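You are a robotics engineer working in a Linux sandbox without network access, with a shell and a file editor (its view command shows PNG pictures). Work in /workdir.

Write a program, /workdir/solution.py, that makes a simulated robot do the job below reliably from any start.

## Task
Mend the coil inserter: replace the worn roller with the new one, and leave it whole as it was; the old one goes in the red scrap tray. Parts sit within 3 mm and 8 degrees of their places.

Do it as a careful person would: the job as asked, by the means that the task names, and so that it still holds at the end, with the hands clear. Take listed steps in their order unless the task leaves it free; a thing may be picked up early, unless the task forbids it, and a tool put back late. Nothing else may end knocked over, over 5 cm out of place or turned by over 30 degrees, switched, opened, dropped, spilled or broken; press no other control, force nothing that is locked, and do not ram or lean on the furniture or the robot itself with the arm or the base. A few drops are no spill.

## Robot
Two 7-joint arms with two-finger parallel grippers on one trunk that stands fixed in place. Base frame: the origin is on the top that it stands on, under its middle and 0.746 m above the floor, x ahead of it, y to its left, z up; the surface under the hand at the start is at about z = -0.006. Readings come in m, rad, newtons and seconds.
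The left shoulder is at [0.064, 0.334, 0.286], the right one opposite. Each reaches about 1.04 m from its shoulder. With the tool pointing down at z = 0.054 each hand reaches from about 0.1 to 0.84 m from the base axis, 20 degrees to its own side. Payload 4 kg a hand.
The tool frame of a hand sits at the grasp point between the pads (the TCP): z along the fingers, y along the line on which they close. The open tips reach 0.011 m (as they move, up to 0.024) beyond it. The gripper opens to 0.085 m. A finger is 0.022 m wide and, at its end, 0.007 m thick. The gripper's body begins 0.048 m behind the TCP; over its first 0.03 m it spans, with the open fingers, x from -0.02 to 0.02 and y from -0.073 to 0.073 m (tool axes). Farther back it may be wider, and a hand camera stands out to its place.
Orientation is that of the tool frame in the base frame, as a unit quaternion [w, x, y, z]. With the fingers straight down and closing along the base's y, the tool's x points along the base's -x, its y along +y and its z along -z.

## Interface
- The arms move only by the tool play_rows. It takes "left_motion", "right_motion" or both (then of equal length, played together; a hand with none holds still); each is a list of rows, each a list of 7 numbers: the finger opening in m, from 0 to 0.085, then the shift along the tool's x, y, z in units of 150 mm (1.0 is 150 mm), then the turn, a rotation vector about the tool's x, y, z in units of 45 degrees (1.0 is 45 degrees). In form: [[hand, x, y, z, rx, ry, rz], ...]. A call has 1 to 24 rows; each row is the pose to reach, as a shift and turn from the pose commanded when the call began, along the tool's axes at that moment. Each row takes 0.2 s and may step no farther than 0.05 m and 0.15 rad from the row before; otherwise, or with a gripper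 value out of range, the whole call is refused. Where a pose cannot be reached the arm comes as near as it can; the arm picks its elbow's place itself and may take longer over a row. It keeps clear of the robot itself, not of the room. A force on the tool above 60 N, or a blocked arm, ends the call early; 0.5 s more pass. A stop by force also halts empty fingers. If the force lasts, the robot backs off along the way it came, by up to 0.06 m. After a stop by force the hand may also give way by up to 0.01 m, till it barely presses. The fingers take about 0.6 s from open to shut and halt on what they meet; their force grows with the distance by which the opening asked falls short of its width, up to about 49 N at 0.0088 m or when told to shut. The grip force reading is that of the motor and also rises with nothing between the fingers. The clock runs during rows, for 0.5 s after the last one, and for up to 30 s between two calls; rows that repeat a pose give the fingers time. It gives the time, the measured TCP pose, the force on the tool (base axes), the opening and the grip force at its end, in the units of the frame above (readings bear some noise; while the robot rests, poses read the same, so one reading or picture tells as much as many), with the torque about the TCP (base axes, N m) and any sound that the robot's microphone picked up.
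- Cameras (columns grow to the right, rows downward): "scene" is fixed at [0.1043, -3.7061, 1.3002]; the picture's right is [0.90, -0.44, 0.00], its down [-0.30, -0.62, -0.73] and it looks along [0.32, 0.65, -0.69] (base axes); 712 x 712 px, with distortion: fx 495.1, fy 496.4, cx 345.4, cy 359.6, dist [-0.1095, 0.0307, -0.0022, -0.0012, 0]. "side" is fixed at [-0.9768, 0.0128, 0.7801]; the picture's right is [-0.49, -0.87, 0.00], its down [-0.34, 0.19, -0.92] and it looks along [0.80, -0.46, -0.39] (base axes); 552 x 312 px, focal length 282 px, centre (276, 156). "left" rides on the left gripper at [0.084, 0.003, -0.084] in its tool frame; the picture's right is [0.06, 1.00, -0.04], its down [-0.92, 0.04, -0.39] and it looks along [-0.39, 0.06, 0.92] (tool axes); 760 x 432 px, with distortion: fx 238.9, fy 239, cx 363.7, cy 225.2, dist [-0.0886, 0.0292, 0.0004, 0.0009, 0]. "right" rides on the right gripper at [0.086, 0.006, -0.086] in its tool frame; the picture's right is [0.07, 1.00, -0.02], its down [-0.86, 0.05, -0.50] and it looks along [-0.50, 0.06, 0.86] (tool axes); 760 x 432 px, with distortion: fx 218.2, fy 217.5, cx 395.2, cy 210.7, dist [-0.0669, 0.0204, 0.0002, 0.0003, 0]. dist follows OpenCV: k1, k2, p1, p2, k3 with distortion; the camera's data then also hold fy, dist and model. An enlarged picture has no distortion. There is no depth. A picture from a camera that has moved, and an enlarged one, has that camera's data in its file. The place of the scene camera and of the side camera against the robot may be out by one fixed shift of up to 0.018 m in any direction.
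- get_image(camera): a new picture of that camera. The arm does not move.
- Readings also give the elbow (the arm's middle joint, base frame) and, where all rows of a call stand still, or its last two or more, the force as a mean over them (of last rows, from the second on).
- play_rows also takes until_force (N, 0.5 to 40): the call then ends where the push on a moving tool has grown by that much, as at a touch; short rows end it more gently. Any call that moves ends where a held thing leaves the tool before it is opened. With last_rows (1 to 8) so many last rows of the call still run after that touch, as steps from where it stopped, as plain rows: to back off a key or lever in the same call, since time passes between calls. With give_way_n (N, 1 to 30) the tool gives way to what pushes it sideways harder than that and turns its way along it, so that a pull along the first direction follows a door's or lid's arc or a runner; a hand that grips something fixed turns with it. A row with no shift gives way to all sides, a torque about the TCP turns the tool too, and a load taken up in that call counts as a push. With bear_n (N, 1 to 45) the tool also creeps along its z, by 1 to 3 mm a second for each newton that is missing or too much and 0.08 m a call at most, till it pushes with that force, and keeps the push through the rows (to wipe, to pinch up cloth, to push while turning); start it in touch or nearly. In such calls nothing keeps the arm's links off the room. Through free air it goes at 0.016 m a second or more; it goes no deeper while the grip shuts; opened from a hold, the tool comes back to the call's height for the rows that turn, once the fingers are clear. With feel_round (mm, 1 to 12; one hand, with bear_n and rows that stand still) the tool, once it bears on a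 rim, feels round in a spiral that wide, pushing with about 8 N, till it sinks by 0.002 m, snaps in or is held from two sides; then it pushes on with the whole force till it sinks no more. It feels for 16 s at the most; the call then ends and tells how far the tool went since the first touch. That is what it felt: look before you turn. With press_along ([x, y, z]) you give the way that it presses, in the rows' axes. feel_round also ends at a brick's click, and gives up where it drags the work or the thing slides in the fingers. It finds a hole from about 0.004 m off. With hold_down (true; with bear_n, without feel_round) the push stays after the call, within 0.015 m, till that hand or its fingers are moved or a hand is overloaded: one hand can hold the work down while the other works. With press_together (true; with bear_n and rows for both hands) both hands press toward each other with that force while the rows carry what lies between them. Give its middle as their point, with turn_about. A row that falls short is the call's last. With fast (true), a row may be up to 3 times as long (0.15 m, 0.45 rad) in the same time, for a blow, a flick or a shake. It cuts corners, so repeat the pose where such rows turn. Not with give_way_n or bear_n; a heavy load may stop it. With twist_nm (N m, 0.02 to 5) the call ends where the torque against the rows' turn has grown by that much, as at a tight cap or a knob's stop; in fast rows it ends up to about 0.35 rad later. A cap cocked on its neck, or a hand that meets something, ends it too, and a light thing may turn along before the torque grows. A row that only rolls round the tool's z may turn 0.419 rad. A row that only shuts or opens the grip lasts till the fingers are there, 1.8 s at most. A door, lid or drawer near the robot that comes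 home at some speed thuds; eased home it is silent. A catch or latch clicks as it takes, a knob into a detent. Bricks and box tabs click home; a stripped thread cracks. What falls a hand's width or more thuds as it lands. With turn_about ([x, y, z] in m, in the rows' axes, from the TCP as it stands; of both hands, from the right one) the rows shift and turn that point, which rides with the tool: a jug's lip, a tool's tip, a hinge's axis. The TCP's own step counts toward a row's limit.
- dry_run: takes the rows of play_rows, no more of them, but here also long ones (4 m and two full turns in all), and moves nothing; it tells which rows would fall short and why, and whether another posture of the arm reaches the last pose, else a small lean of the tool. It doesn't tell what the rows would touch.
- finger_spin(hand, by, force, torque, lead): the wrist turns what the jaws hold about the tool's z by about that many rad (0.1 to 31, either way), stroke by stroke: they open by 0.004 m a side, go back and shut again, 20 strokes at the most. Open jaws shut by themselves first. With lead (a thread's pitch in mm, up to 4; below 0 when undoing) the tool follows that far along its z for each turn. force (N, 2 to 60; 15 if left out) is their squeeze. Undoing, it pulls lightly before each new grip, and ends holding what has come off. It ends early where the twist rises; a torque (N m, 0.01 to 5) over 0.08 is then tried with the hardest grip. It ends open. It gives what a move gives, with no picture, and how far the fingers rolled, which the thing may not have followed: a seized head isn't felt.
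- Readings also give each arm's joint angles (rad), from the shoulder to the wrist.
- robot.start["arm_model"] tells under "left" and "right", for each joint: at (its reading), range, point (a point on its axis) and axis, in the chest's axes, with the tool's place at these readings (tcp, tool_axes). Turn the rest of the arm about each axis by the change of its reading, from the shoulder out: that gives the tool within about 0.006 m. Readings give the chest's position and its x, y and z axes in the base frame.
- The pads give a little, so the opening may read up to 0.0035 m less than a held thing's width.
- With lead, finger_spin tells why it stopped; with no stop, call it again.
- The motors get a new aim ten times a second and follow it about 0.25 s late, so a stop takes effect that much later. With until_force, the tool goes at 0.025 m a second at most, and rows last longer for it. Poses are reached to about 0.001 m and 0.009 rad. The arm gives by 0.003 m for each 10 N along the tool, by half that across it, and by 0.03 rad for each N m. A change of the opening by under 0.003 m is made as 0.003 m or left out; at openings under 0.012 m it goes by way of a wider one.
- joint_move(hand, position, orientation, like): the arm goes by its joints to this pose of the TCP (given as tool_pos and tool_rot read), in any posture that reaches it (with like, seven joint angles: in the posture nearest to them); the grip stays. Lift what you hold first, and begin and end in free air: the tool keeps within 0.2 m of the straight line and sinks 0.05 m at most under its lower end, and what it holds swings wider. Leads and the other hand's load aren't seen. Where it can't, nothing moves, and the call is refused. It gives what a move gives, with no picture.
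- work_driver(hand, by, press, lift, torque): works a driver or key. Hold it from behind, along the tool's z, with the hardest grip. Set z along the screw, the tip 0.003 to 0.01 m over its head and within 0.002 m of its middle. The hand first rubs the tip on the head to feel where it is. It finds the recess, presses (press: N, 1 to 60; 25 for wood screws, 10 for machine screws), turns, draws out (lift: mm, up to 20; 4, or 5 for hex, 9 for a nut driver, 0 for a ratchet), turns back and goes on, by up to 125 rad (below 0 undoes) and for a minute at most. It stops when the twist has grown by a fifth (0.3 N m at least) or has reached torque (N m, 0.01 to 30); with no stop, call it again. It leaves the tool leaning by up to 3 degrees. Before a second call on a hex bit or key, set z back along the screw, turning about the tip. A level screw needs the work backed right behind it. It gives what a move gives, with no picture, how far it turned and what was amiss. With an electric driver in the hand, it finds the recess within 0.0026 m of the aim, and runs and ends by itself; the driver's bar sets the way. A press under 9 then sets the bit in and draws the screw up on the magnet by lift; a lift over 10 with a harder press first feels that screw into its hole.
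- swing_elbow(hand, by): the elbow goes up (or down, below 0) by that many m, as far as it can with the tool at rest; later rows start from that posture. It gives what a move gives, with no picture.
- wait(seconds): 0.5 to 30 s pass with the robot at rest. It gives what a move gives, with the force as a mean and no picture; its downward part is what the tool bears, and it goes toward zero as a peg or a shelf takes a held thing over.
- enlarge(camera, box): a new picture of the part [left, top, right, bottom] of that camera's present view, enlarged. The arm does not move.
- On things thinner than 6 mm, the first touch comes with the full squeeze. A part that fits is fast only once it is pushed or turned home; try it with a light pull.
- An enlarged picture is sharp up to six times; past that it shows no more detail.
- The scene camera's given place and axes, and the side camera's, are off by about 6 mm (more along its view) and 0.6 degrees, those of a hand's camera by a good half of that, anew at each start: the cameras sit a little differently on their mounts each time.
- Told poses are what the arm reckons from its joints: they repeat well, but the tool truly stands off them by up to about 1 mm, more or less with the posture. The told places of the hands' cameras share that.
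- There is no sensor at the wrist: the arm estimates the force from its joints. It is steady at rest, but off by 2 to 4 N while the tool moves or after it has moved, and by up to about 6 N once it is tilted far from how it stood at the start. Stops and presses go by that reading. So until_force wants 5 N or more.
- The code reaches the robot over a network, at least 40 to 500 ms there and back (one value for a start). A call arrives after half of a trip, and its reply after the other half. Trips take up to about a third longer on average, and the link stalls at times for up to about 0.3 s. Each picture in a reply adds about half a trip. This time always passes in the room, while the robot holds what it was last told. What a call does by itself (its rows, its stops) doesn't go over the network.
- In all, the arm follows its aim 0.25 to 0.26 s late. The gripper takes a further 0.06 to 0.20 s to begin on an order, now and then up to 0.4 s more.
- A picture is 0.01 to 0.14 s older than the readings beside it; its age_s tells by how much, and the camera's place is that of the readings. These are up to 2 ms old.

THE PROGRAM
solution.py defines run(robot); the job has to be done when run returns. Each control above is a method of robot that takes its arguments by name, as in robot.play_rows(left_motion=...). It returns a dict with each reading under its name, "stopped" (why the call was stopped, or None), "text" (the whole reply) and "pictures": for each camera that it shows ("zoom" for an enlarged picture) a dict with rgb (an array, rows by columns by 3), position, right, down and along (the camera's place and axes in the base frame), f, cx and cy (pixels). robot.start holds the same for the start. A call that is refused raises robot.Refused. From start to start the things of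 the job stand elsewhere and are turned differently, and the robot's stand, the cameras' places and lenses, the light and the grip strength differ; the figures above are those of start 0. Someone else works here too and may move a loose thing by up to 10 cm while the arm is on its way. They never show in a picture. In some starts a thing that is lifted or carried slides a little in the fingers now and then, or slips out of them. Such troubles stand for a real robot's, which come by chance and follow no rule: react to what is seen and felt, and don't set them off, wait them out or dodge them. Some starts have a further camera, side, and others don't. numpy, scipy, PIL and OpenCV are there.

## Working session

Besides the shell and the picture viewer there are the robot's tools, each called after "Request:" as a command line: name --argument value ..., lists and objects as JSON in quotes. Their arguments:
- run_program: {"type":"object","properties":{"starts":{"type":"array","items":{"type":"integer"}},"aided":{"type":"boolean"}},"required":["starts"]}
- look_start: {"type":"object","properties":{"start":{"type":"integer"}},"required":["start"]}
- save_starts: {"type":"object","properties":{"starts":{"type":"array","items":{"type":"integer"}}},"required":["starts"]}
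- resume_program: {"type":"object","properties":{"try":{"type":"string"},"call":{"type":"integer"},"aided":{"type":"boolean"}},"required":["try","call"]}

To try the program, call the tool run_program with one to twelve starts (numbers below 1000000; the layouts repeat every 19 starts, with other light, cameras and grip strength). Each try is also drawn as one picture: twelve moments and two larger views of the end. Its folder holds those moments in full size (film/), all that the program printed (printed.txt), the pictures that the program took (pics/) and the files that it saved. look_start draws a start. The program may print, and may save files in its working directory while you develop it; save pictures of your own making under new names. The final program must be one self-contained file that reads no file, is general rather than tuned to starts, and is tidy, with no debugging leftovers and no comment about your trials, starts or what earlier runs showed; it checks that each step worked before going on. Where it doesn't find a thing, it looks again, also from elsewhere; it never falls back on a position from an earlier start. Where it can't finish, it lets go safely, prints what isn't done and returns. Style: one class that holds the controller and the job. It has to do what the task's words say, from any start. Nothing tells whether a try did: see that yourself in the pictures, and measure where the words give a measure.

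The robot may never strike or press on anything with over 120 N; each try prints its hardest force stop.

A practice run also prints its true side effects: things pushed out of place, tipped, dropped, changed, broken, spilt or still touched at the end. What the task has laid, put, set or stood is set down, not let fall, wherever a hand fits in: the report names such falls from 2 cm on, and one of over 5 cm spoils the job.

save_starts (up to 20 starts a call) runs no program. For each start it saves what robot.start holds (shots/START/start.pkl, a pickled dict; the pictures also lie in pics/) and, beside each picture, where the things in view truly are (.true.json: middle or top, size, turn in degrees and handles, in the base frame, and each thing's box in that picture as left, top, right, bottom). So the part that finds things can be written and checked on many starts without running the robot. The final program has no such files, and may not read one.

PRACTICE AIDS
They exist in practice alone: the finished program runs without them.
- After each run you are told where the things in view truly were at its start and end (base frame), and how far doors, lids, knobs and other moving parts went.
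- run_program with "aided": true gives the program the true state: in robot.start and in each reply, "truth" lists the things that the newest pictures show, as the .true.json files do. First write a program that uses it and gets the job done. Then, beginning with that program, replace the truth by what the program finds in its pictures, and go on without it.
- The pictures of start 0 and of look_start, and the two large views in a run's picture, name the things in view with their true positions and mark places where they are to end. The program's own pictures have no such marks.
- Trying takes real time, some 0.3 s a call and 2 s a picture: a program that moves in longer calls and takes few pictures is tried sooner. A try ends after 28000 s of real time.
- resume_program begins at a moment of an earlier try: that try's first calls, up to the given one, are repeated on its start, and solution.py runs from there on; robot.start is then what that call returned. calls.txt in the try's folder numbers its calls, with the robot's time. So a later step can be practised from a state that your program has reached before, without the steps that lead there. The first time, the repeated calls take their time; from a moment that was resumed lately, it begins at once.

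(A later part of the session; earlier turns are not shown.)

```bash
cd /workdir; cat dev/mk.sh; wc -l dev/*.py; cat dev/head.py
```

```text
#!/bin/bash
cd /workdir; cat dev/head.py dev/job.py > dev/main.py; cat dev/main.py dev/wrap.py $1 > solution.py; python3 -c "import ast;ast.parse(open('solution.py').read())"
    47 dev/ba.py
    34 dev/ba2.py
    33 dev/e1.py
    57 dev/e2.py
    52 dev/e3.py
    18 dev/e4.py
     7 dev/ed.py
    21 dev/g1.py
    47 dev/g2.py
    35 dev/g3.py
    75 dev/geo.py
   499 dev/head.py
   790 dev/job.py
    49 dev/lib.py
    89 dev/lib2.py
    13 dev/list.py
    17 dev/list2.py
  1289 dev/main.py
  1077 dev/main_v1.py
  1091 dev/main_v2.py
     9 dev/mont.py
    14 dev/o1.py
     9 dev/off.py
    23 dev/ov.py
    18 dev/show.py
    19 dev/t1.py
    16 dev/t2.py
    30 dev/t3.py
    18 dev/t4.py
    36 dev/t5.py
    21 dev/t6.py
    11 dev/t7.py
    14 dev/truth.py
    77 dev/wrap.py
  5655 total
"""Replace the worn roller of the coil inserter.

The two bearing clips are pulled and stood on the bench, the worn roller is laid in the red
tray, the new one is lowered into the bearings and the clips are pressed home again. Things
are located by fitting their outlines to the edges in the hand cameras' pictures.

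Lengths are in metres and angles in radians; poses are 4 x 4 matrices in the base frame.
"""
import functools
import itertools
from types import SimpleNamespace

import cv2
import numpy as np
from numpy.lib.stride_tricks import sliding_window_view
from numpy.linalg import inv, norm
from scipy.ndimage import maximum_filter1d, uniform_filter1d
from scipy.spatial.transform import Rotation

OPEN = 0.085                    # widest finger opening
WRIST_REACH = (0.252, 0.73)     # usable distances from shoulder to wrist
SURVEY_HEIGHT = 0.37            # tool height that clears the leaflets
SEARCH_HEIGHT = 0.23            # tool height for a closer look at the bench
CLEAR_HEIGHT = 0.165            # tool height that clears the inserter
CLUTTER_HEIGHT = 0.032          # the small things on the bench are no taller
TOUCH = 6                       # N, felt as contact
HARDEST_PUSH = 50               # N, on a clip
GOOD_FIT = 0.6                  # share of an outline that has to lie on edges
SURE_FIT = 0.88                 # share that makes a further search needless
PLAN_STEP = 0.002               # pixel size of pictures redrawn as seen from above
STENCIL_STEP = 0.0014           # pixel size and width of the clip's stencils
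STENCIL_SIZE = 38
TRIES = 10


# ---------------------------------------------------------------------------- poses

def frame(shift=(0, 0, 0), turn=(0, 0, 0)):
    pose = np.eye(4)
    pose[:3, :3] = Rotation.from_rotvec(turn).as_matrix()
    pose[:3, 3] = shift
    return pose


def apply(pose, points):
    return np.asarray(points) @ pose[:3, :3].T + pose[:3, 3]


def raised(pose, height):
    return frame((0, 0, height)) @ pose


def heading(pose):
    return np.arctan2(pose[1, 0], pose[0, 0])


def distance(a, b):
    return norm(a[:3, 3] - b[:3, 3])


def angle(a, b):
    return np.arccos(np.clip((np.sum(a[:3, :3] * b[:3, :3]) - 1) / 2, -1, 1))


def facing(direction, along=(1, 0, 0)):
    """Axes with z in the given direction and x as near as can be to along."""
    z = direction / norm(direction)
    y = np.cross(z, along) / norm(np.cross(z, along))
    return np.c_[np.cross(y, z), y, z]


def sighted_at(eye, point, height):
    """The place at that height on the line of sight from the eye through the point."""
    return eye + (point - eye) * (height - eye[2]) / (point[2] - eye[2])


FINGERS_DOWN = frame(turn=(0, np.pi, 0))
HALF_TURN = frame(turn=(0, 0, np.pi))


def hand_pose(position, yaw, roll=0.0, pitch=0.0):
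    """A tool pose with the fingers down, leaning by roll and by pitch about the closing line."""
    turn = Rotation.from_euler("ZXY", (yaw, roll, pitch)).as_rotvec()
    return frame(position, turn) @ FINGERS_DOWN


def hand_angles(pose):
    return Rotation.from_matrix((pose @ FINGERS_DOWN)[:3, :3]).as_euler("ZXY")


# ---------------------------------------------------------------------------- shapes
# A shape is a list of convex solids, each with the way it stands out from its background.
# The inserter and its parts share one scale, which is measured. Its frame sits in the middle
# of the roller, with x along the roller and y toward the motor housing.

def block(size, centre=(0, 0, 0), radius=0.0):
    """Points that span a box, with its edges rounded to the radius."""
    signs = np.array(list(itertools.product((-1, 1), repeat=3)))
    if not radius:
        return signs * np.array(size) / 2 + centre
    octant = np.array([k for k in itertools.product(range(4), repeat=3) if sum(k) == 3])
    corner = np.array(size) / 2 - radius + radius * octant / norm(octant, axis=1)[:, None]
    return (signs[:, None] * corner).reshape(-1, 3) + centre


def rod(start, end, radius, chamfer):
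    """Points that span a chamfered cylinder along x."""
    rings = ((start, radius - chamfer), (start + chamfer, radius),
             (end - chamfer, radius), (end, radius - chamfer))
    return np.array([(x, r * np.cos(a), r * np.sin(a))
                     for x, r in rings for a in np.arange(32) * np.pi / 16])


def basin(size, radius, draft):
    """Points that span a box with round corners, narrower at the bottom by the draft."""
    x, y, z = np.array(size) / 2 - (radius, radius, 0)
    return np.array([(i * (x + r * np.cos(a)), j * (y + r * np.sin(a)), height)
                     for r, height in ((radius, z), (radius - draft, -z))
                     for a in np.arange(5) * np.pi / 8 for i in (-1, 1) for j in (-1, 1)])


AXLE_HEIGHT = 0.066
DECK_HEIGHT = 0.038
ROLLER_RADIUS = 0.018
LEAFLET_LINE = 0.12             # the leaflets stand at least this far behind the roller
WALL_LINE = 0.3                 # and the wall at least this far
CLIP_SEATS = ((-0.085, 0, 0.026), (0.085, 0, 0.026))
CAP = block((0.016, 0.036, 0.016), radius=0.002)
TONGUE = np.r_[block((0.014, 0.0098, 0.012), (0, 0, -0.0112)),
               block((0.014, 0.0068, 0), (0, 0, -0.0201))]
CLIP = [(CAP, "dark"), (TONGUE, "dark")]
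SHAFTS = [(rod(x, x + 0.0218, 0.0049, 0.0003), "any") for x in (-0.0948, 0.073)]
DRUM = rod(-0.075, 0.075, ROLLER_RADIUS, 0.0018)
VENTS = [(block((0.003, 0.019, 0), (0.0014 + 0.01 * k, 0.0595, 0.0287)), "dark")
         for k in range(-6, 7)]
PRONGS = [block((0.016, 0.0108, 0), (0, y, -0.008)) for y in (-0.0126, 0.0126)]
TRAY_SIZE = np.array((0.238, 0.091, 0.028))
TRAY_FLOOR = 0.004
TRAY = [(basin(TRAY_SIZE, 0.009, 0.005), "warm")]
# How a clip can be set down: on its tongue, on either side, or leaning on either end.
CLIP_RESTS = [frame(turn=turn) for turn in
              ((0, 0, 0), (0, np.pi / 2, 0), (0, -np.pi / 2, 0), (0.72, 0, 0), (-0.72, 0, 0))]


def fingertip(opening):
    """How far the tips reach beyond the grasp point; they swing on links 57 mm long."""
    return np.sqrt(0.057 ** 2 - (opening / 2 - 0.005) ** 2) - 0.0322


def pad_shape(opening):
    """The rubber pads and the light edges of their backing plates, in the tool frame."""
    tip, shape = fingertip(opening), []
    edge = [(0.006 + 0.005 * np.cos(a), tip - 0.005 + 0.005 * np.sin(a))
            for a in np.linspace(0, np.pi / 2, 7)] + [(0.011, tip - 0.0375)]
    for side in (-1, 1):
        face, joint, back = side * (opening / 2 + np.array((0.0003, 0.0018, 0.0068)))
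        rubber = [(s * x, y, z) for x, z in edge for s in (-1, 1) for y in (face, joint)]
        plate = [(x, y, z) for x, z in edge if x > 0.009 for y in (joint, back)]
        shape += [(np.array(rubber), "dark"), (np.array(plate), "any")]
    return shape


def gripper_solids(opening):
    """Palm, fingers and finger links, in the tool frame."""
    tip, half = fingertip(opening), opening / 2
    solids = [block((0.08, 0.08, 0.02), (0, 0, -0.08))]
    for side in (-1, 1):
        solids.append(np.r_[block((0.024, 0.008, 0), (0, side * (half + 0.004), tip)),
                            block((0.024, 0.014, 0.03), (0, side * (half + 0.007), tip - 0.025))])
        solids.append(np.r_[block((0.04, 0.026, 0.012), (0, side * (half + 0.014), tip - 0.042)),
                            block((0.04, 0.066, 0.01), (0, side * 0.04, -0.075))])
    return solids


# Points on the gripper, its camera and the wrist, which have to stay off the things below.
HAND = np.concatenate(gripper_solids(0.05) + [block((0.05, 0.06, 0.04), (0.088, 0, -0.095))]
                      + [block((0.08, 0.08, 0.06), (0, 0, z)) for z in (-0.16, -0.28)])


# ---------------------------------------------------------------------------- outline fitting

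def camera_view(picture):
    """A picture with its gradients, its camera and, as covers, the solids that hide part of it."""
    image = cv2.GaussianBlur(np.asarray(picture["rgb"], np.float32), (0, 0), 0.9)
    return SimpleNamespace(
        image=image, dx=cv2.Sobel(image, -1, 1, 0) / 8, dy=cv2.Sobel(image, -1, 0, 1) / 8,
        eye=np.array(picture["position"]),
        axes=np.c_[picture["right"], picture["down"], picture["along"]],
        focal=np.array((picture["f"], picture.get("fy", picture["f"]))),
        centre=np.array((picture["cx"], picture["cy"])) - 0.5,
        dist=picture.get("dist", np.zeros(5)), extent=np.array(image.shape[1::-1]), covers=[])


def pinhole(view, points):
    local = (points - view.eye) @ view.axes
    return local[:, :2] / np.maximum(local[:, 2:], 1e-3)


def project(view, points):
    x, y = np.clip(pinhole(view, points), -4, 4).T
    k1, k2, p1, p2, k3 = view.dist
    r = x * x + y * y
    gain = 1 + r * (k1 + r * (k2 + r * k3))
    return np.c_[x * gain + 2 * p1 * x * y + p2 * (r + 2 * x * x),
                 y * gain + 2 * p2 * x * y + p1 * (r + 2 * y * y)] * view.focal + view.centre


def in_picture(view, pixels, border=3):
    return ((pixels > border) & (pixels < view.extent - 1 - border)).all(axis=-1)


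def sample(image, pixels):
    return cv2.remap(image, pixels.astype(np.float32), None, cv2.INTER_LINEAR)


def silhouette(view, solid):
    """The outline of a convex solid: corner indices, corners, side lengths and side normals."""
    flat = (pinhole(view, solid) * view.focal).astype(np.float32)
    order = cv2.convexHull(flat, returnPoints=False).ravel()
    sides = np.roll(flat[order], -1, axis=0) - flat[order]
    lengths = norm(sides, axis=1) + 1e-9
    return order, flat[order], lengths, sides[:, ::-1] * (1, -1) / lengths[:, None]


def outside(view, points, hull):
    """By how many pixels the points appear outside a silhouette."""
    _, corners, _, normals = hull
    return ((pinhole(view, points) * view.focal) @ normals.T - (corners * normals).sum(1)).max(1)


def outline(view, solids, count=260):
    """Evenly spread marks on the visible outline of the solids, and the share that is visible.

    A mark is its solid's number, two vertex numbers and its place between these vertices.
    """
    hulls = [silhouette(view, solid) for solid in solids]
    spacing = max(1.5, sum(hull[2].sum() for hull in hulls) / count)
    marks, base = [], 0
    for number, (order, _, lengths, _) in enumerate(hulls):
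        run = np.r_[0, np.cumsum(lengths)]
        along = np.arange((0.1 + 0.618 * number) % 1 * spacing, run[-1], spacing)
        side = np.searchsorted(run, along) - 1
        marks.append(np.c_[np.full(len(side), number), base + order[side],
                           base + np.roll(order, -1)[side], (along - run[side]) / lengths[side]])
        base += len(solids[number])
    marks = np.concatenate(marks)
    points = mark_points(marks, np.concatenate(solids))
    for number, hull in enumerate(hulls):
        keep = (marks[:, 0] == number) | (outside(view, points, hull) > -1)
        marks, points = marks[keep], points[keep]
    seen = in_picture(view, project(view, points))
    for cover in view.covers:
        seen &= outside(view, points, silhouette(view, cover)) > 2
    return marks[seen], seen.sum() / max(len(seen), 1)


def mark_points(marks, vertices, nudge=0.0):
    first, second = vertices[marks[:, 1].astype(int)], vertices[marks[:, 2].astype(int)]
    return first + (marks[:, 3:] + nudge) * (second - first)


def edge_profiles(view, pixels, normals, tones, reach):
    """Edge strength along each normal, counting only edges that suit the mark's tone."""
    line = pixels[:, None] + np.arange(-reach, reach + 1)[:, None] * normals[:, None]
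    dx, dy = sample(view.dx, line), sample(view.dy, line)
    nx, ny = normals.T[:, :, None, None]
    across, along = dx * nx + dy * ny, dy * nx - dx * ny
    strength = (norm(across, axis=2) - norm(along, axis=2)) / np.sqrt(3)
    for tone, mix in (("dark", np.ones(3) / 3), ("warm", np.array((-0.7, 0.45, 0.25)))):
        rows = tones == tone
        strength[rows] = across[rows] @ mix - np.abs(along[rows] @ mix)
    return np.maximum(strength, 0)


def edge_peaks(profiles):
    """The weight of each edge in the profiles and its exact offset from their middle."""
    before, after = np.roll(profiles, 1, axis=1), np.roll(profiles, -1, axis=1)
    peak = (profiles >= maximum_filter1d(profiles, 5, axis=1)) & (profiles > 1)
    fraction = (after - before) / (2 * np.maximum(2 * profiles - before - after, 1e-6))
    offsets = np.arange(profiles.shape[1]) - profiles.shape[1] // 2 + np.clip(fraction, -0.5, 0.5)
    return peak * profiles / (profiles + 2.5), offsets


def best_step(weights, slopes):
    """The step within the unit box that puts most marks on edges, sought from coarse to fine."""
    random = np.random.default_rng(0)
    count, size = slopes.shape
    steps, cell = random.uniform(-1, 1, (8000, size)), 2 / 8000 ** (1 / size)
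    reach, pixels = weights.shape[1] // 2, np.sqrt(np.mean(np.sum(slopes ** 2, axis=1)))
    while True:
        width = 2 * int(0.25 * cell * pixels) + 3
        spread = uniform_filter1d(maximum_filter1d(weights, width, axis=1), width, axis=1)
        at = np.clip(steps @ slopes.T + reach + 0.5, 0, 2 * reach).astype(int)
        score = spread[np.arange(count), at].mean(axis=1) - 0.02 * np.mean(steps ** 2, axis=1)
        steps = steps[np.argsort(-score)[:80]]
        if cell * pixels < 1.5:
            return steps[0]
        near = np.repeat(steps, 30, axis=0)
        steps = np.r_[steps, np.clip(near + random.normal(0, cell / 2.5, near.shape), -1, 1)]
        cell /= 1.7


def polish(step, weights, offsets, slopes, slack):
    """Refine a step by robust least squares; also give the share of marks that are on edges."""
    rows = np.arange(len(slopes))
    for width in (2 * slack, 1.5 * slack, slack, slack):
        misses = offsets - (slopes @ step)[:, None]
        trust = weights * np.exp(-(misses / width[:, None]) ** 2)
        nearest = trust.argmax(axis=1)
        trust, miss = trust[rows, nearest], misses[rows, nearest]
        normal = slopes.T @ (slopes * trust[:, None]) + 4 * np.eye(len(step))
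        step = step + np.linalg.solve(normal, slopes.T @ (trust * miss) - 4 * step)
    return step, np.mean((np.abs(miss) < slack) * np.minimum(weights[rows, nearest] / 0.45, 1))


def fit(views, shape, pose, size, shift, turn, grow=(), axes=None):
    """Fit a shape to the views' edges.

    It may shift and turn by as much as given, along its own axes or the given ones, and its
    size may change by each row of grow. The result holds its pose and size, the share of its
    outline that is visible and, as support, the share of that which lies on edges.
    """
    to_own = np.eye(3) if axes is None else axes.T @ pose[:3, :3]
    freedom = np.zeros((6 + len(grow), 9))
    freedom[:3, :3], freedom[3:6, 3:6] = np.diag(shift) @ to_own, np.diag(turn) @ to_own
    freedom[6:, 6:] = np.reshape(grow, (-1, 3))
    freedom = freedom[freedom.any(axis=1)]
    points = np.concatenate([solid for solid, _ in shape])
    cuts = np.cumsum([len(solid) for solid, _ in shape])[:-1]
    tones = np.array([tone for _, tone in shape])

    def placed(change):
        return apply(pose @ frame(change[:3], change[3:6]), points * size * (1 + change[6:]))

    change = np.zeros(9)
    for moves in (freedom, freedom / 4):
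        vertices = placed(change)
        outlines = [outline(view, np.split(vertices, cuts)) for view in views]
        if min(len(marks) for marks, _ in outlines) < 20:
            return SimpleNamespace(pose=pose, size=size, support=0.0, visible=0.0)
        slopes, slack, probes = [], [], []
        for view, (marks, _) in zip(views, outlines):
            spots = mark_points(marks, vertices)
            pixels = project(view, spots)
            sides = project(view, mark_points(marks, vertices, 0.01)) - pixels
            normals = sides[:, ::-1] * (1, -1) / (norm(sides, axis=1)[:, None] + 1e-12)
            moved = [project(view, mark_points(marks, placed(change + m / 10))) for m in moves]
            slopes.append(10 * ((moved - pixels) * normals).sum(axis=2).T)
            slack.append(np.maximum(1.3, 0.0004 * view.focal[0] / norm(spots - view.eye, axis=1)))
            probes.append((view, pixels, normals, tones[marks[:, 0].astype(int)]))
        slopes = np.concatenate(slopes)
        reach = int(min(np.abs(slopes).sum(axis=1).max(), 200)) + 5
        weights, offsets = edge_peaks(np.concatenate([edge_profiles(*p, reach) for p in probes]))
        step, support = polish(best_step(weights, slopes), weights, offsets, slopes,
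                               np.concatenate(slack))
        change = change + step @ moves
    return SimpleNamespace(pose=pose @ frame(change[:3], change[3:6]),
                           size=size * (1 + change[6:]), support=support,
                           visible=min(share for _, share in outlines))


# ---------------------------------------------------------------------------- searching

def plan_view(view, centre, radius):
    """The picture redrawn on the level plane through centre: image, validity and points."""
    ticks = np.arange(-radius, radius + PLAN_STEP / 2, PLAN_STEP)
    grid = np.stack(np.meshgrid(ticks, ticks, 0), axis=-1)[:, :, 0] + centre
    pixels = project(view, grid.reshape(-1, 3)).reshape(len(ticks), -1, 2)
    valid = in_picture(view, pixels)
    for cover in view.covers:
        valid[valid] = outside(view, grid[valid], silhouette(view, cover)) > 2
    return sample(view.image, pixels) + 4, valid, grid


def patch(image, length, width, x=0.0, y=0.0):
    """At each pixel of a plan view, the mean over a rectangle that lies at x, y from it."""
    size = [2 * int(side / PLAN_STEP / 2) + 1 for side in (length, width)]
    return np.roll(cv2.blur(image, size), (-round(y / PLAN_STEP), -round(x / PLAN_STEP)), (0, 1))


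def darkness(image):
    return -np.log(image.max(axis=-1) / 150)


def dullness(image):
    return darkness(image) + image.min(axis=-1) / image.max(axis=-1)


def orangeness(image):
    red, green, blue = np.moveaxis(image, -1, 0)
    return np.minimum(red - green, 2 * (green - blue)) / (red / 2 + 100)


def redness(image):
    red, green, blue = np.moveaxis(image, -1, 0)
    return (red - green - np.abs(green - blue)) / red


def bar_score(length, width, slack, tone):
    """A detector for a bar along x with an edge on all four sides, each within slack."""
    band = 2 * round(slack / PLAN_STEP) + 1

    def score(image):
        dy, dx = np.gradient(image)
        unit, edges = np.hypot(dx, dy) + 0.02, []
        for side in (-1, 1):
            fall_x, fall_y = np.abs((dx, dy)) if tone == "any" else (-side * dx, -side * dy)
            flank = patch((fall_y - np.abs(dx) / 2) / unit, 0.7 * length, 0, y=side * width / 2)
            end = patch((fall_x - np.abs(dy) / 2) / unit, 0, 0.6 * width, x=side * length / 2)
            edges += [cv2.dilate(flank, np.ones((band, 1))), cv2.dilate(end, np.ones((1, band)))]
        return np.mean(edges, axis=0) + np.minimum(edges[0], edges[2])
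    return score


def vent_score(image):
    """A detector for the row of vent slots along x."""
    phase = 2 * np.pi * np.arange(image.shape[1]) * PLAN_STEP / 0.01
    detail = image - patch(image, 0.01, 0)
    ripple = np.hypot(*(patch(detail * wave(phase), 0.04, 0.014) for wave in (np.cos, np.sin)))
    row = np.min([patch(ripple, 0, 0, x) for x in (-0.044, 0, 0.044)], axis=0)
    return row - np.mean([patch(ripple, 0.08, 0, y=y) for y in (-0.02, 0.02)], axis=0)


def scan(view, centre, radius, tint, score, count):
    """The strongest responses of a detector around centre, each with its level pose."""
    image, valid, grid = plan_view(view, centre, radius)
    if not valid.any():
        return []
    tinted = tint(image)
    tinted = np.where(valid, tinted, np.median(tinted[valid])).astype(np.float32)
    degrees, scores = np.arange(0, 180, 4), []
    for degree in degrees:
        turn = cv2.getRotationMatrix2D(((len(grid) - 1) / 2,) * 2, float(degree), 1)
        turned = cv2.warpAffine(tinted, turn, valid.shape, borderMode=cv2.BORDER_REPLICATE)
        scores.append(cv2.warpAffine(score(turned).astype(np.float32), turn, valid.shape,
                                     flags=cv2.INTER_LINEAR | cv2.WARP_INVERSE_MAP))
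    yaws = np.radians(degrees)[np.argmax(scores, axis=0)]
    best = np.max(scores, axis=0) * valid * (norm(grid - centre, axis=2) < radius - 0.04)
    found = []
    while len(found) < count and best.max() > 0:
        at = np.unravel_index(best.argmax(), best.shape)
        found.append((best[at], frame(grid[at], (0, 0, yaws[at]))))
        best[norm(grid - grid[at], axis=2) < 0.035] = 0
    return found


@functools.cache
def clip_stencils():
    """Turns of a clip all round, and for each the directions of the edges that it shows along z."""
    turns = Rotation.from_quat(np.random.default_rng(0).normal(size=(4000, 4))).as_matrix()
    stencils = []
    for turn in turns:
        mask = np.zeros((4 * STENCIL_SIZE,) * 2, np.float32)
        for solid, _ in CLIP:
            flat = 4 * (solid @ turn[:2].T / STENCIL_STEP + STENCIL_SIZE / 2)
            cv2.fillConvexPoly(mask, cv2.convexHull(flat.astype(np.int32)), 1)
        mask = cv2.resize(mask, (STENCIL_SIZE,) * 2, interpolation=cv2.INTER_AREA)
        edges = np.array(np.gradient(mask))
        stencils.append(edges.ravel() / norm(edges, axis=0).sum())
    return turns, np.array(stencils)


def clip_guesses(view, centres, scale):
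    """The poses of a clip that best explain the view around the centres, with their merit."""
    turns, stencils = clip_stencils()
    margin, guesses = 5, []
    width = STENCIL_SIZE + 2 * margin
    ticks = (np.arange(3 * width) + 0.5) / 3 - width / 2
    for centre in centres:
        axes = facing(centre - view.eye)
        across = axes[:, :2].T * STENCIL_STEP * scale
        grid = centre + np.stack(np.meshgrid(ticks, ticks), axis=-1).reshape(-1, 2) @ across
        image = sample(view.image, project(view, grid).reshape(len(ticks), -1, 2))
        image = cv2.resize(image, (width, width), interpolation=cv2.INTER_AREA)
        edges = np.array(np.gradient(dullness(image + 4)))
        edges /= norm(edges, axis=0) + 0.06
        windows = np.moveaxis(sliding_window_view(edges, (STENCIL_SIZE,) * 2, (1, 2)), 0, 2)
        merits = stencils @ windows.reshape(-1, stencils.shape[1]).T
        for number in np.argsort(-merits.max(axis=1))[:12]:
            row, column = divmod(merits[number].argmax(), 2 * margin + 1)
            pose = frame(centre + np.array((column - margin, row - margin)) @ across)
            pose[:3, :3] = axes @ turns[number]
            guesses.append((merits[number].max(), pose))
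    return sorted(guesses, key=lambda guess: -guess[0])[:24]


def roller_guesses(view, spot):
    """Poses of a roller that appears at the spot, with its ends a little higher or lower."""
    guesses, ends = [], apply(spot, [(-0.075, 0, 0), (0.075, 0, 0)])
    for lifts in ((0, 0), (0.025, 0.025), (-0.015, 0.03), (0.03, -0.015)):
        a, b = (sighted_at(view.eye, end, end[2] + lift) for end, lift in zip(ends, lifts))
        pose = frame((a + b) / 2)
        pose[:3, :3] = facing(np.cross(b - a, np.cross((0, 0, 1), b - a)), b - a)
        guesses.append(pose)
    return guesses


# ---------------------------------------------------------------------------- the job
```

```bash
cd /workdir; sed -n 1,420p dev/job.py
```

```text
class RollerChange:
    """Drives one arm at a time through the repair.

    A step that goes wrong raises RuntimeError and is tried again from a fresh look;
    LookupError means that the job can't go on. A part is astray while its place is unknown.
    """

    def __init__(self, robot):
        self.robot = robot
        self.state = robot.start
        self.arms = [self.make_arm(name) for name in ("left", "right")]
        self.sounds = []
        self.dead_ends = []
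        self.bench = 0.0
        self.machine = None
        self.scale = 1.0
        self.load = None
        self.in_hand = None
        self.clips = [self.make_part("bearing clip", CLIP, dullness, (0.038, 0.023), seat, True)
                      for seat in CLIP_SEATS]
        self.worn = self.make_part("worn roller", [(DRUM, "any")] + SHAFTS, dullness,
                                   (0.155, 0.038), (0, 0, 0), True)
        self.new = self.make_part("new roller", [(DRUM, "warm")] + SHAFTS, orangeness,
                                  (0.155, 0.038), (0, 0, 0), False)
        self.tray = self.make_part("scrap tray", TRAY, redness, (0.245, 0.095), None, False)

    def make_arm(self, name):
        model, tool = self.state["arm_model"][name], self.tool(name)
        joints = np.array(model["point"] + [model["tcp"]])[[1, 3, 5, 7]]
        shoulder = joints[0] + self.state["chest position"]
        lens = camera_view(self.state["pictures"][name])
        lens.eye, lens.axes = apply(inv(tool), lens.eye), tool[:3, :3].T @ lens.axes
        return SimpleNamespace(name=name, shoulder=shoulder, side=np.sign(shoulder[1]),
                               links=norm(np.diff(joints, axis=0), axis=1), aim=tool,
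                               opening=OPEN, lens=lens, camera_error=np.zeros(3))

    @staticmethod
    def make_part(name, shape, tint, footprint, seat, seated):
        detector = bar_score(*footprint, max(0.006, footprint[1] / 8), shape[0][1])
        return SimpleNamespace(name=name, shape=shape, tint=tint, detector=detector, seat=seat,
                               seated=seated, pose=None, size=np.ones(3), astray=not seated)

    # ------------------------------------------------------------------------ where things are

    def reading(self, name):
        return self.state[f"{self.arm.name}_{name}"]

    def tool(self, name=None):
        name = name or self.arm.name
        turn = Rotation.from_quat(np.roll(self.state[name + "_tool_rot"], -1))
        return frame(self.state[name + "_tool_pos"], turn.as_rotvec())

    def seat(self, part):
        return self.machine @ frame(self.scale * np.array(part.seat))

    @staticmethod
    def solids(part, pose):
        return [apply(pose, solid * part.size) for solid, _ in part.shape]

    @staticmethod
    def ways_round(part, pose):
        """The pose and those in which the part fills the same space."""
        rolls = (0,) if part.shape is CLIP else np.radians((0, -12, 12, -24, 24))
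        return [pose @ flip @ frame(turn=(roll, 0, 0))
                for flip in (frame(), HALF_TURN) for roll in rolls]

    def above_bench(self, part, pose):
        return np.concatenate(self.solids(part, pose))[:, 2].min() - self.bench

    def on_bench(self, part, pose):
        return raised(pose, -self.above_bench(part, pose))

    def in_tray(self, part):
        points = np.concatenate(self.solids(part, inv(self.tray.pose) @ part.pose))
        within = np.abs(points[:, :2]) < (TRAY_SIZE * self.tray.size)[:2] / 2
        return within.all() and part.pose[2, 3] - self.bench < TRAY_FLOOR + 0.024

    def ground(self, points):
        """The height of whatever is known to stand under each point."""
        tops = [0.3 * (norm(points[:, :2] - centre, axis=1) < 0.06)
                for centre in [arm.shoulder[:2] for arm in self.arms] + [np.zeros(2)]]
        if self.machine is not None:
            x, y, _ = apply(inv(self.machine), points).T
            tops += [np.clip(3 * (y - LEAFLET_LINE), 0, 0.29), 1.0 * (y > WALL_LINE)]
            for front, back, top in ((-0.035, 0.08, DECK_HEIGHT), (-0.016, 0.016, 0.1),
                                     (0.046, 0.076, 0.09)):
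                inside = (np.abs(x) < 0.11) & (y > front * self.scale) & (y < back * self.scale)
                tops.append(inside * top * self.scale)
        return self.bench + np.max(tops, axis=0)

    # ------------------------------------------------------------------------ reach

    @staticmethod
    def posture(arm, pose):
        """With the elbow up: the wrist's distance, the elbow's place and the wrist's angles."""
        upper, fore, hand = arm.links
        wrist = pose[:3, 3] - hand * pose[:3, 2] - arm.shoulder
        reach, azimuth = norm(wrist), np.arctan2(wrist[1], wrist[0])
        bend = np.arccos(np.clip((reach ** 2 - upper ** 2 - fore ** 2) / (2 * upper * fore), -1, 1))
        lean = np.arccos(wrist[2] / reach) - np.arctan2(np.sin(bend), upper / fore + np.cos(bend))
        upper_arm, forearm = Rotation.from_euler(
            "ZY", ((azimuth, lean), (azimuth, lean + bend))).as_matrix()
        x, y, z = forearm[:, 2] @ pose[:3, :3]
        return SimpleNamespace(reach=reach, elbow=arm.shoulder + upper * upper_arm[:, 2],
                               flex=np.arccos(np.clip(z, -1, 1)), twist=np.arctan2(-y, x))

    def strain(self, arm, pose):
        """How awkward a tool pose is for an arm; infinite if it is out of the question."""
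        cost = np.arccos(np.clip(-pose[2, 2], -1, 1))
        if cost > np.radians(66):
            return np.inf
        for stop in (pose, raised(pose, max(0, self.bench + CLEAR_HEIGHT - pose[2, 3]))):
            posture = self.posture(arm, stop)
            room = min(posture.reach - WRIST_REACH[0], WRIST_REACH[1] - posture.reach)
            if room < 0.01 or posture.flex > 1.95 or abs(posture.twist) > 2.6:
                return np.inf
            cost += 8 * max(0, 0.04 - room) + 0.4 * max(0, abs(posture.twist) - 2)
        cost += 2 * sum(other is arm and distance(pose, end) < 0.03 and angle(pose, end) < 0.2
                        for other, end in self.dead_ends)
        points = apply(pose, HAND)
        cost += 100 * max(0, (self.ground(points) - points[:, 2]).max())
        turn = abs(posture.twist - self.posture(arm, arm.aim).twist)
        return cost + (0.02 * turn if arm is self.arm else 0.1)

    def easiest(self, poses, arms, limit=np.inf):
        """The arm and the pose, of those given, with the least strain."""
        options = [(arm, pose) for arm in arms for pose in poses]
        costs = [self.strain(*option) for option in options]
        return options[np.argmin(costs)] if min(costs, default=np.inf) < limit else None

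    def effort(self, arm, part, in_hand, goal):
        """How awkward it is to bring a part to a goal. For a clip, any but upright is a detour."""
        tilt = np.arccos(np.clip(goal[2, 2], -1, 1)) if part.shape is CLIP else 0
        return (self.strain(arm, goal @ inv(in_hand)) + 3 * (tilt > 0.1) + tilt
                + distance(part.pose, goal) + 0.05 * angle(part.pose, goal))

    # ------------------------------------------------------------------------ moving

    def drive(self, poses, until_force=None):
        """Play the poses, one a row. Tells whether a touch from below ended the move."""
        arm = self.arm
        options = {"until_force": until_force} if until_force else {}
        for first in range(0, len(poses), 24):
            steps = [inv(arm.aim) @ pose for pose in poses[first:first + 24]]
            rows = [np.r_[arm.opening, step[:3, 3] / 0.15,
                          Rotation.from_matrix(step[:3, :3]).as_rotvec() / (np.pi / 4)].tolist()
                    for step in steps]
            self.state = self.robot.play_rows(**{arm.name + "_motion": rows}, **options)
            self.sounds.append(str(self.state.get("heard", "")))
            arm.aim, stopped = arm.aim @ steps[-1], self.state["stopped"]
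            touched = bool(stopped) and "as was asked" in stopped
            if stopped:
                arm.aim = raised(arm.aim, self.tool()[2, 3] - arm.aim[2, 3])
                if not touched or distance(arm.aim, self.tool()) > 0.003:
                    arm.aim = self.tool()
            if self.load and self.reading("gripper_width") < 0.005:
                self.lose_load()
            if touched:
                return True
            if stopped:
                raise RuntimeError(stopped)
        return False

    def lose_load(self):
        part, self.load = self.load, None
        part.pose, part.seated, part.astray = self.tool() @ self.in_hand, False, True
        raise RuntimeError(f"the {part.name} has slipped out of the fingers")

    def fingers(self, opening):
        self.arm.opening = min(float(opening), OPEN)
        self.drive([self.arm.aim])

    def rise(self, height, step=0.03):
        count = int(np.ceil(abs(height) / step))
        self.drive([raised(self.arm.aim, height * (k + 1) / count) for k in range(count)])

    def within_reach(self, pose):
        """The pose, moved level toward or away from the shoulder as far as the arm needs it."""
        arm, pose = self.arm, pose.copy()
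        tool = pose[:2, 3] - arm.shoulder[:2]
        pose[:2, 3] += tool * max(0, np.interp(pose[2, 3], (0.18, 0.3), (0, 0.21)) / norm(tool) - 1)
        wrist = pose[:3, 3] - arm.links[2] * pose[:3, 2] - arm.shoulder
        limits = np.sqrt(np.maximum(np.square(WRIST_REACH) - wrist[2] ** 2, 0))
        pose[:2, 3] += wrist[:2] * (np.clip(norm(wrist[:2]), *limits) / norm(wrist[:2]) - 1)
        return pose

    def passing_height(self, pose):
        """How high the tool has to pass there. A load is carried no higher than it needs."""
        if not self.load:
            return self.bench + CLEAR_HEIGHT
        load = np.concatenate(self.solids(self.load, self.in_hand))[::3]
        points = apply(pose, np.r_[HAND, load, load * (0.5, 1, 1)])
        points = (points[:, None] + block((0.03, 0.03, 0))[::2]).reshape(-1, 3)
        tops = np.maximum(self.ground(points), self.bench + CLUTTER_HEIGHT)
        return min(pose[2, 3] + (tops + 0.012 - points[:, 2]).max(), self.bench + CLEAR_HEIGHT)

    def route(self, goal):
        """Rows that go up, across and down to the goal, turning the way the wrist allows."""
        arm, ways = self.arm, []
        twists = (arm.side * self.reading("joint angles")[6], self.posture(arm, goal).twist)
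        for pose, twist in zip((arm.aim, goal), twists):
            x, y, _ = pose[:3, 3] - arm.shoulder
            angles, expected = hand_angles(pose), np.arctan2(y, x) + np.pi - twist
            angles[0] += 2 * np.pi * np.round((expected - angles[0]) / (2 * np.pi))
            ways.append(np.r_[pose[:3, 3], angles])
        length = norm((ways[1] - ways[0])[:2]) + 0.1 * norm((ways[1] - ways[0])[3:])
        if length > 0.04:
            across = np.linspace(*ways, int(length / 0.01))
            heights = np.maximum(across[:, 2], [self.passing_height(hand_pose(way[:3], *way[3:]))
                                                for way in across])
            steps = np.arange(len(across))
            across[:, 2] = (heights - 0.01 * np.abs(steps - steps[:, None])).max(axis=1)
            ways[1:1] = across
        poses = [self.within_reach(hand_pose(way[:3], *way[3:]))
                 for start, end in zip(ways, ways[1:])
                 for way in np.linspace(start, end, int(norm((end - start)[:3]) / 0.003) + 6)]
        rows = [arm.aim]
        for last, pose in zip(poses, poses[1:]):
            if distance(pose, rows[-1]) > (0.022 if self.load else 0.035) \
                    or angle(pose, rows[-1]) > 0.14:
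                rows.append(last)
        return rows[1:] + poses[-1:]

    def travel(self, goal):
        """Go to a pose through free air, keeping the elbow up and so away from the wall."""
        arm, rows = self.arm, self.route(goal)
        for first in range(0, len(rows), 24):
            self.drive(rows[first:first + 24])
            if distance(arm.aim, self.tool()) > 0.003:
                self.drive([arm.aim] * 2)
            if distance(arm.aim, self.tool()) > 0.004 or angle(arm.aim, self.tool()) > 0.04:
                arm.aim = self.tool()
                self.dead_ends.append((arm, goal))
                raise RuntimeError("the arm fell short of its goal")
            if norm(self.reading("elbow") - self.posture(arm, arm.aim).elbow) > 0.1:
                self.state = self.robot.swing_elbow(hand=arm.name, by=0.2)

    def lower(self, goal, beyond):
        """Feel down toward the goal and a little beyond; tells how far above it the tool ends."""
        for force in (TOUCH, TOUCH + 3):
            top = self.arm.aim[2, 3] - goal[2, 3]
            heights = np.r_[np.arange(top, 0.006, -0.005)[1:],
                            np.arange(min(top, 0.006), -beyond, -0.0015), -beyond, -beyond]
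            touched = self.drive([raised(goal, height) for height in heights], force)
            gap = self.tool()[2, 3] - goal[2, 3]
            if not touched or gap < 0.002:
                break
        return gap

    def stand_by(self):
        """Fold the arm up by its shoulder, as far to its own side as the wall leaves room."""
        arm, spot = self.arm, None
        for azimuth in arm.side * np.radians(range(-20, 71, 10)):
            trial = arm.shoulder + 0.225 * np.array((np.cos(azimuth), np.sin(azimuth), 0))
            if spot is not None and (self.machine is None
                                     or apply(inv(self.machine), trial)[1] > WALL_LINE - 0.1):
                break
            spot, yaw = trial, azimuth + arm.side * np.pi / 2
        self.travel(hand_pose((*spot[:2], self.bench + SURVEY_HEIGHT), yaw))

    def switch_to(self, arm):
        if arm is not self.arm:
            self.stand_by()
            self.arm = arm

    # ------------------------------------------------------------------------ looking

    def zoom_box(self, solids, margin):
        """The part of the hand's picture that shows the solids, if it is worth enlarging."""
        lens = self.arm.lens
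        points = apply(inv(self.tool()), np.concatenate(solids)) - self.arm.camera_error
        pixels = project(lens, points)
        border = margin * lens.focal / np.median((points - lens.eye) @ lens.axes[:, 2])
        low = np.maximum(pixels.min(axis=0) - border, 0)
        high = np.minimum(pixels.max(axis=0) + border, lens.extent)
        if (high - low > 20).all() and (high - low < 0.75 * lens.extent).all():
            return [int(side) for side in (*low, *high)]
        return None

    def look(self, solids=None, margin=0.015):
        """A view from the working hand, enlarged to the given solids where that shows more."""
        name, tool = self.arm.name, self.tool()
        box = solids and self.zoom_box(solids, margin)
        if box:
            view = camera_view(self.robot.enlarge(camera=name, box=box)["pictures"]["zoom"])
        else:
            view = camera_view(self.robot.get_image(camera=name)["pictures"][name])
        view.eye += tool[:3, :3] @ self.arm.camera_error
        view.covers = [apply(tool, one) for one in gripper_solids(self.reading("gripper_width"))]
        if self.load:
            view.covers += self.solids(self.load, tool @ self.in_hand)
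        return view

    def hover(self, point, height, last_eye=None):
        """Bring a hand camera to where it sees the point, from another side than last_eye did.

        Tells whether there is such a place.
        """
        def anew(pose):
            rays = np.array((apply(pose, self.arm.lens.eye), last_eye)) - point
            return rays[0] @ rays[1] < 0.96 * norm(rays, axis=1).prod()

        blinkered = self.load and self.load.shape is not CLIP
        for height, aside in itertools.product((height, SURVEY_HEIGHT), (0, 0.5)[bool(blinkered):]):
            poses = [hand_pose((*point[:2], self.bench + height), yaw)
                     @ frame((0, side * (height + 0.08), 0))
                     for yaw in np.arange(12) * np.pi / 6 for side in {-aside, aside}]
            choice = self.easiest([pose for pose in poses if last_eye is None or anew(pose)],
                                  [self.arm] if self.load else self.arms, 0.8)
            if choice:
                self.switch_to(choice[0])
                if not self.load:
                    self.arm.opening = OPEN
                self.travel(choice[1])
                return True
        return False

    def calibrate_camera(self):
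        """Measure how far the camera sits off its told place, from the open fingers' pads."""
        shape = pad_shape(self.reading("gripper_width"))
        results = []
        for shift in ((0, 0, 0), (0.025, 0.025, 0.02), (0, -0.05, 0), (-0.025, 0.025, -0.02)):
            if any(shift):
                self.travel(frame(shift) @ self.arm.aim)
            tool = self.tool()
            view = self.look([apply(tool, solid) for solid, _ in shape], 0.01)
            view.covers = []
            found = fit([view], shape, tool, np.ones(3), (0.011,) * 3, (0, 0, 0))
            results.append((found.support, (inv(found.pose) @ tool)[:3, 3]))
            if found.support > 0.75:
                break
        support, error = max(results, key=lambda result: result[0])
        if support > 0.45:
            self.arm.camera_error = error

    # ------------------------------------------------------------------------ the inserter

    def machine_shape(self):
        shape = list(VENTS)
        for clip in self.clips:
            if clip.seated:
                shape.append((CAP + clip.seat, "dark"))
            else:
                shape += [(prong + clip.seat, "any") for prong in PRONGS]
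        return shape

    def place_machine(self, pose):
        self.machine = pose
        for part in (*self.clips, self.worn, self.new):
            part.size = np.full(3, self.scale)
            if part.seated:
                part.pose = self.seat(part)

    def spot_machine(self):
        """Seek the vents below the hand, and confirm the inserter from a second place."""
        shape, views = self.machine_shape(), [self.look()]
        vents = np.concatenate([solid for solid, _ in VENTS]).mean(axis=0)
        centre = (*self.tool()[:2, 3], self.bench + AXLE_HEIGHT + vents[2])
        fits = [fit(views, shape, pose @ flip @ frame(-vents), np.ones(3),
                    (0.018, 0.01, 0), (0, 0, 0.09), [(0.11,) * 3])
                for _, pose in scan(views[0], centre, 0.4, darkness, vent_score, 3)
                for flip in (frame(), HALF_TURN)]
        found = max(fits, key=lambda one: one.support * one.visible, default=None)
        if found is None or found.support < 0.45:
            return None
        self.travel(frame((-0.03, -0.09, 0)) @ self.arm.aim)
        views.append(self.look([apply(found.pose, solid) for solid, _ in shape], 0.03))
        ray = found.pose[:3, 3] - views[0].eye
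        fits = [fit(views, shape, frame(ray * extra) @ found.pose, found.size * (1 + extra),
                    (0.004, 0.004, 0.01), (0, 0, 0.02), [(0.03,) * 3])
                for extra in (-0.035, 0, 0.035)]
        found = max(fits, key=lambda one: one.support)
        return found if found.support > GOOD_FIT else None

    def find_machine(self):
        """Locate the inserter from high up, then measure its pose and scale from two near views."""
        for x, y in ((0.32, -0.06), (0.32, -0.2), (0.4, -0.02), (0.34, -0.36), (0.24, -0.04)):
            self.travel(hand_pose((x, y, SURVEY_HEIGHT), -np.pi / 2))
            found = self.spot_machine()
            if found is None:
                continue
            shape, views = self.machine_shape(), []
            solids = [apply(found.pose, solid * found.size) for solid, _ in shape]
            for along in (0.06, -0.06):
                place = apply(found.pose, (along, 0, 0.12))
                self.travel(hand_pose(place, heading(found.pose) - np.pi / 2))
                views.append(self.look(solids))
            found = fit(views, shape, found.pose, found.size,
                        (0.012, 0.008, 0.01), (0, 0, 0.03), [(0.03,) * 3])
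            if found.support > GOOD_FIT:
                self.scale = found.size[0]
                self.bench = found.pose[2, 3] - AXLE_HEIGHT * self.scale
                self.place_machine(found.pose)
                return
        raise LookupError("the coil inserter is nowhere to be seen")

    def sight_machine(self):
        """Measure the inserter again as this hand sees it from here, so that its errors cancel."""
        shape = self.machine_shape()
        view = self.look([apply(self.machine, solid * self.scale) for solid, _ in shape])
        found = fit([view], shape, self.machine, np.full(3, self.scale),
                    (0.004, 0.004, 0.004), (0, 0, 0.02))
        if found.support > GOOD_FIT and found.visible > 0.25:
            self.place_machine(found.pose)

    # ------------------------------------------------------------------------ loose things

    def settled(self, part, pose, eye):
        """The pose seen from the eye, laid level and on the bench where it very nearly is."""
        reach = np.ptp(np.concatenate(self.solids(part, frame())), axis=0) / 2
        up = np.where(np.abs(pose[2, :3]) * reach < 0.002, 0, pose[2, :3])
        pose = pose @ frame(turn=np.cross(up / norm(up), pose[2, :3]))
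        gap = self.above_bench(part, pose)
        if -0.012 < gap < 0.003:
            pose[:3, 3] = sighted_at(eye, pose[:3, 3], pose[2, 3] - gap)
        return pose

    def match(self, part, view, pose, play, depth):
        """Fit a loose part that lies within play of the pose, and within depth along the sight."""
```

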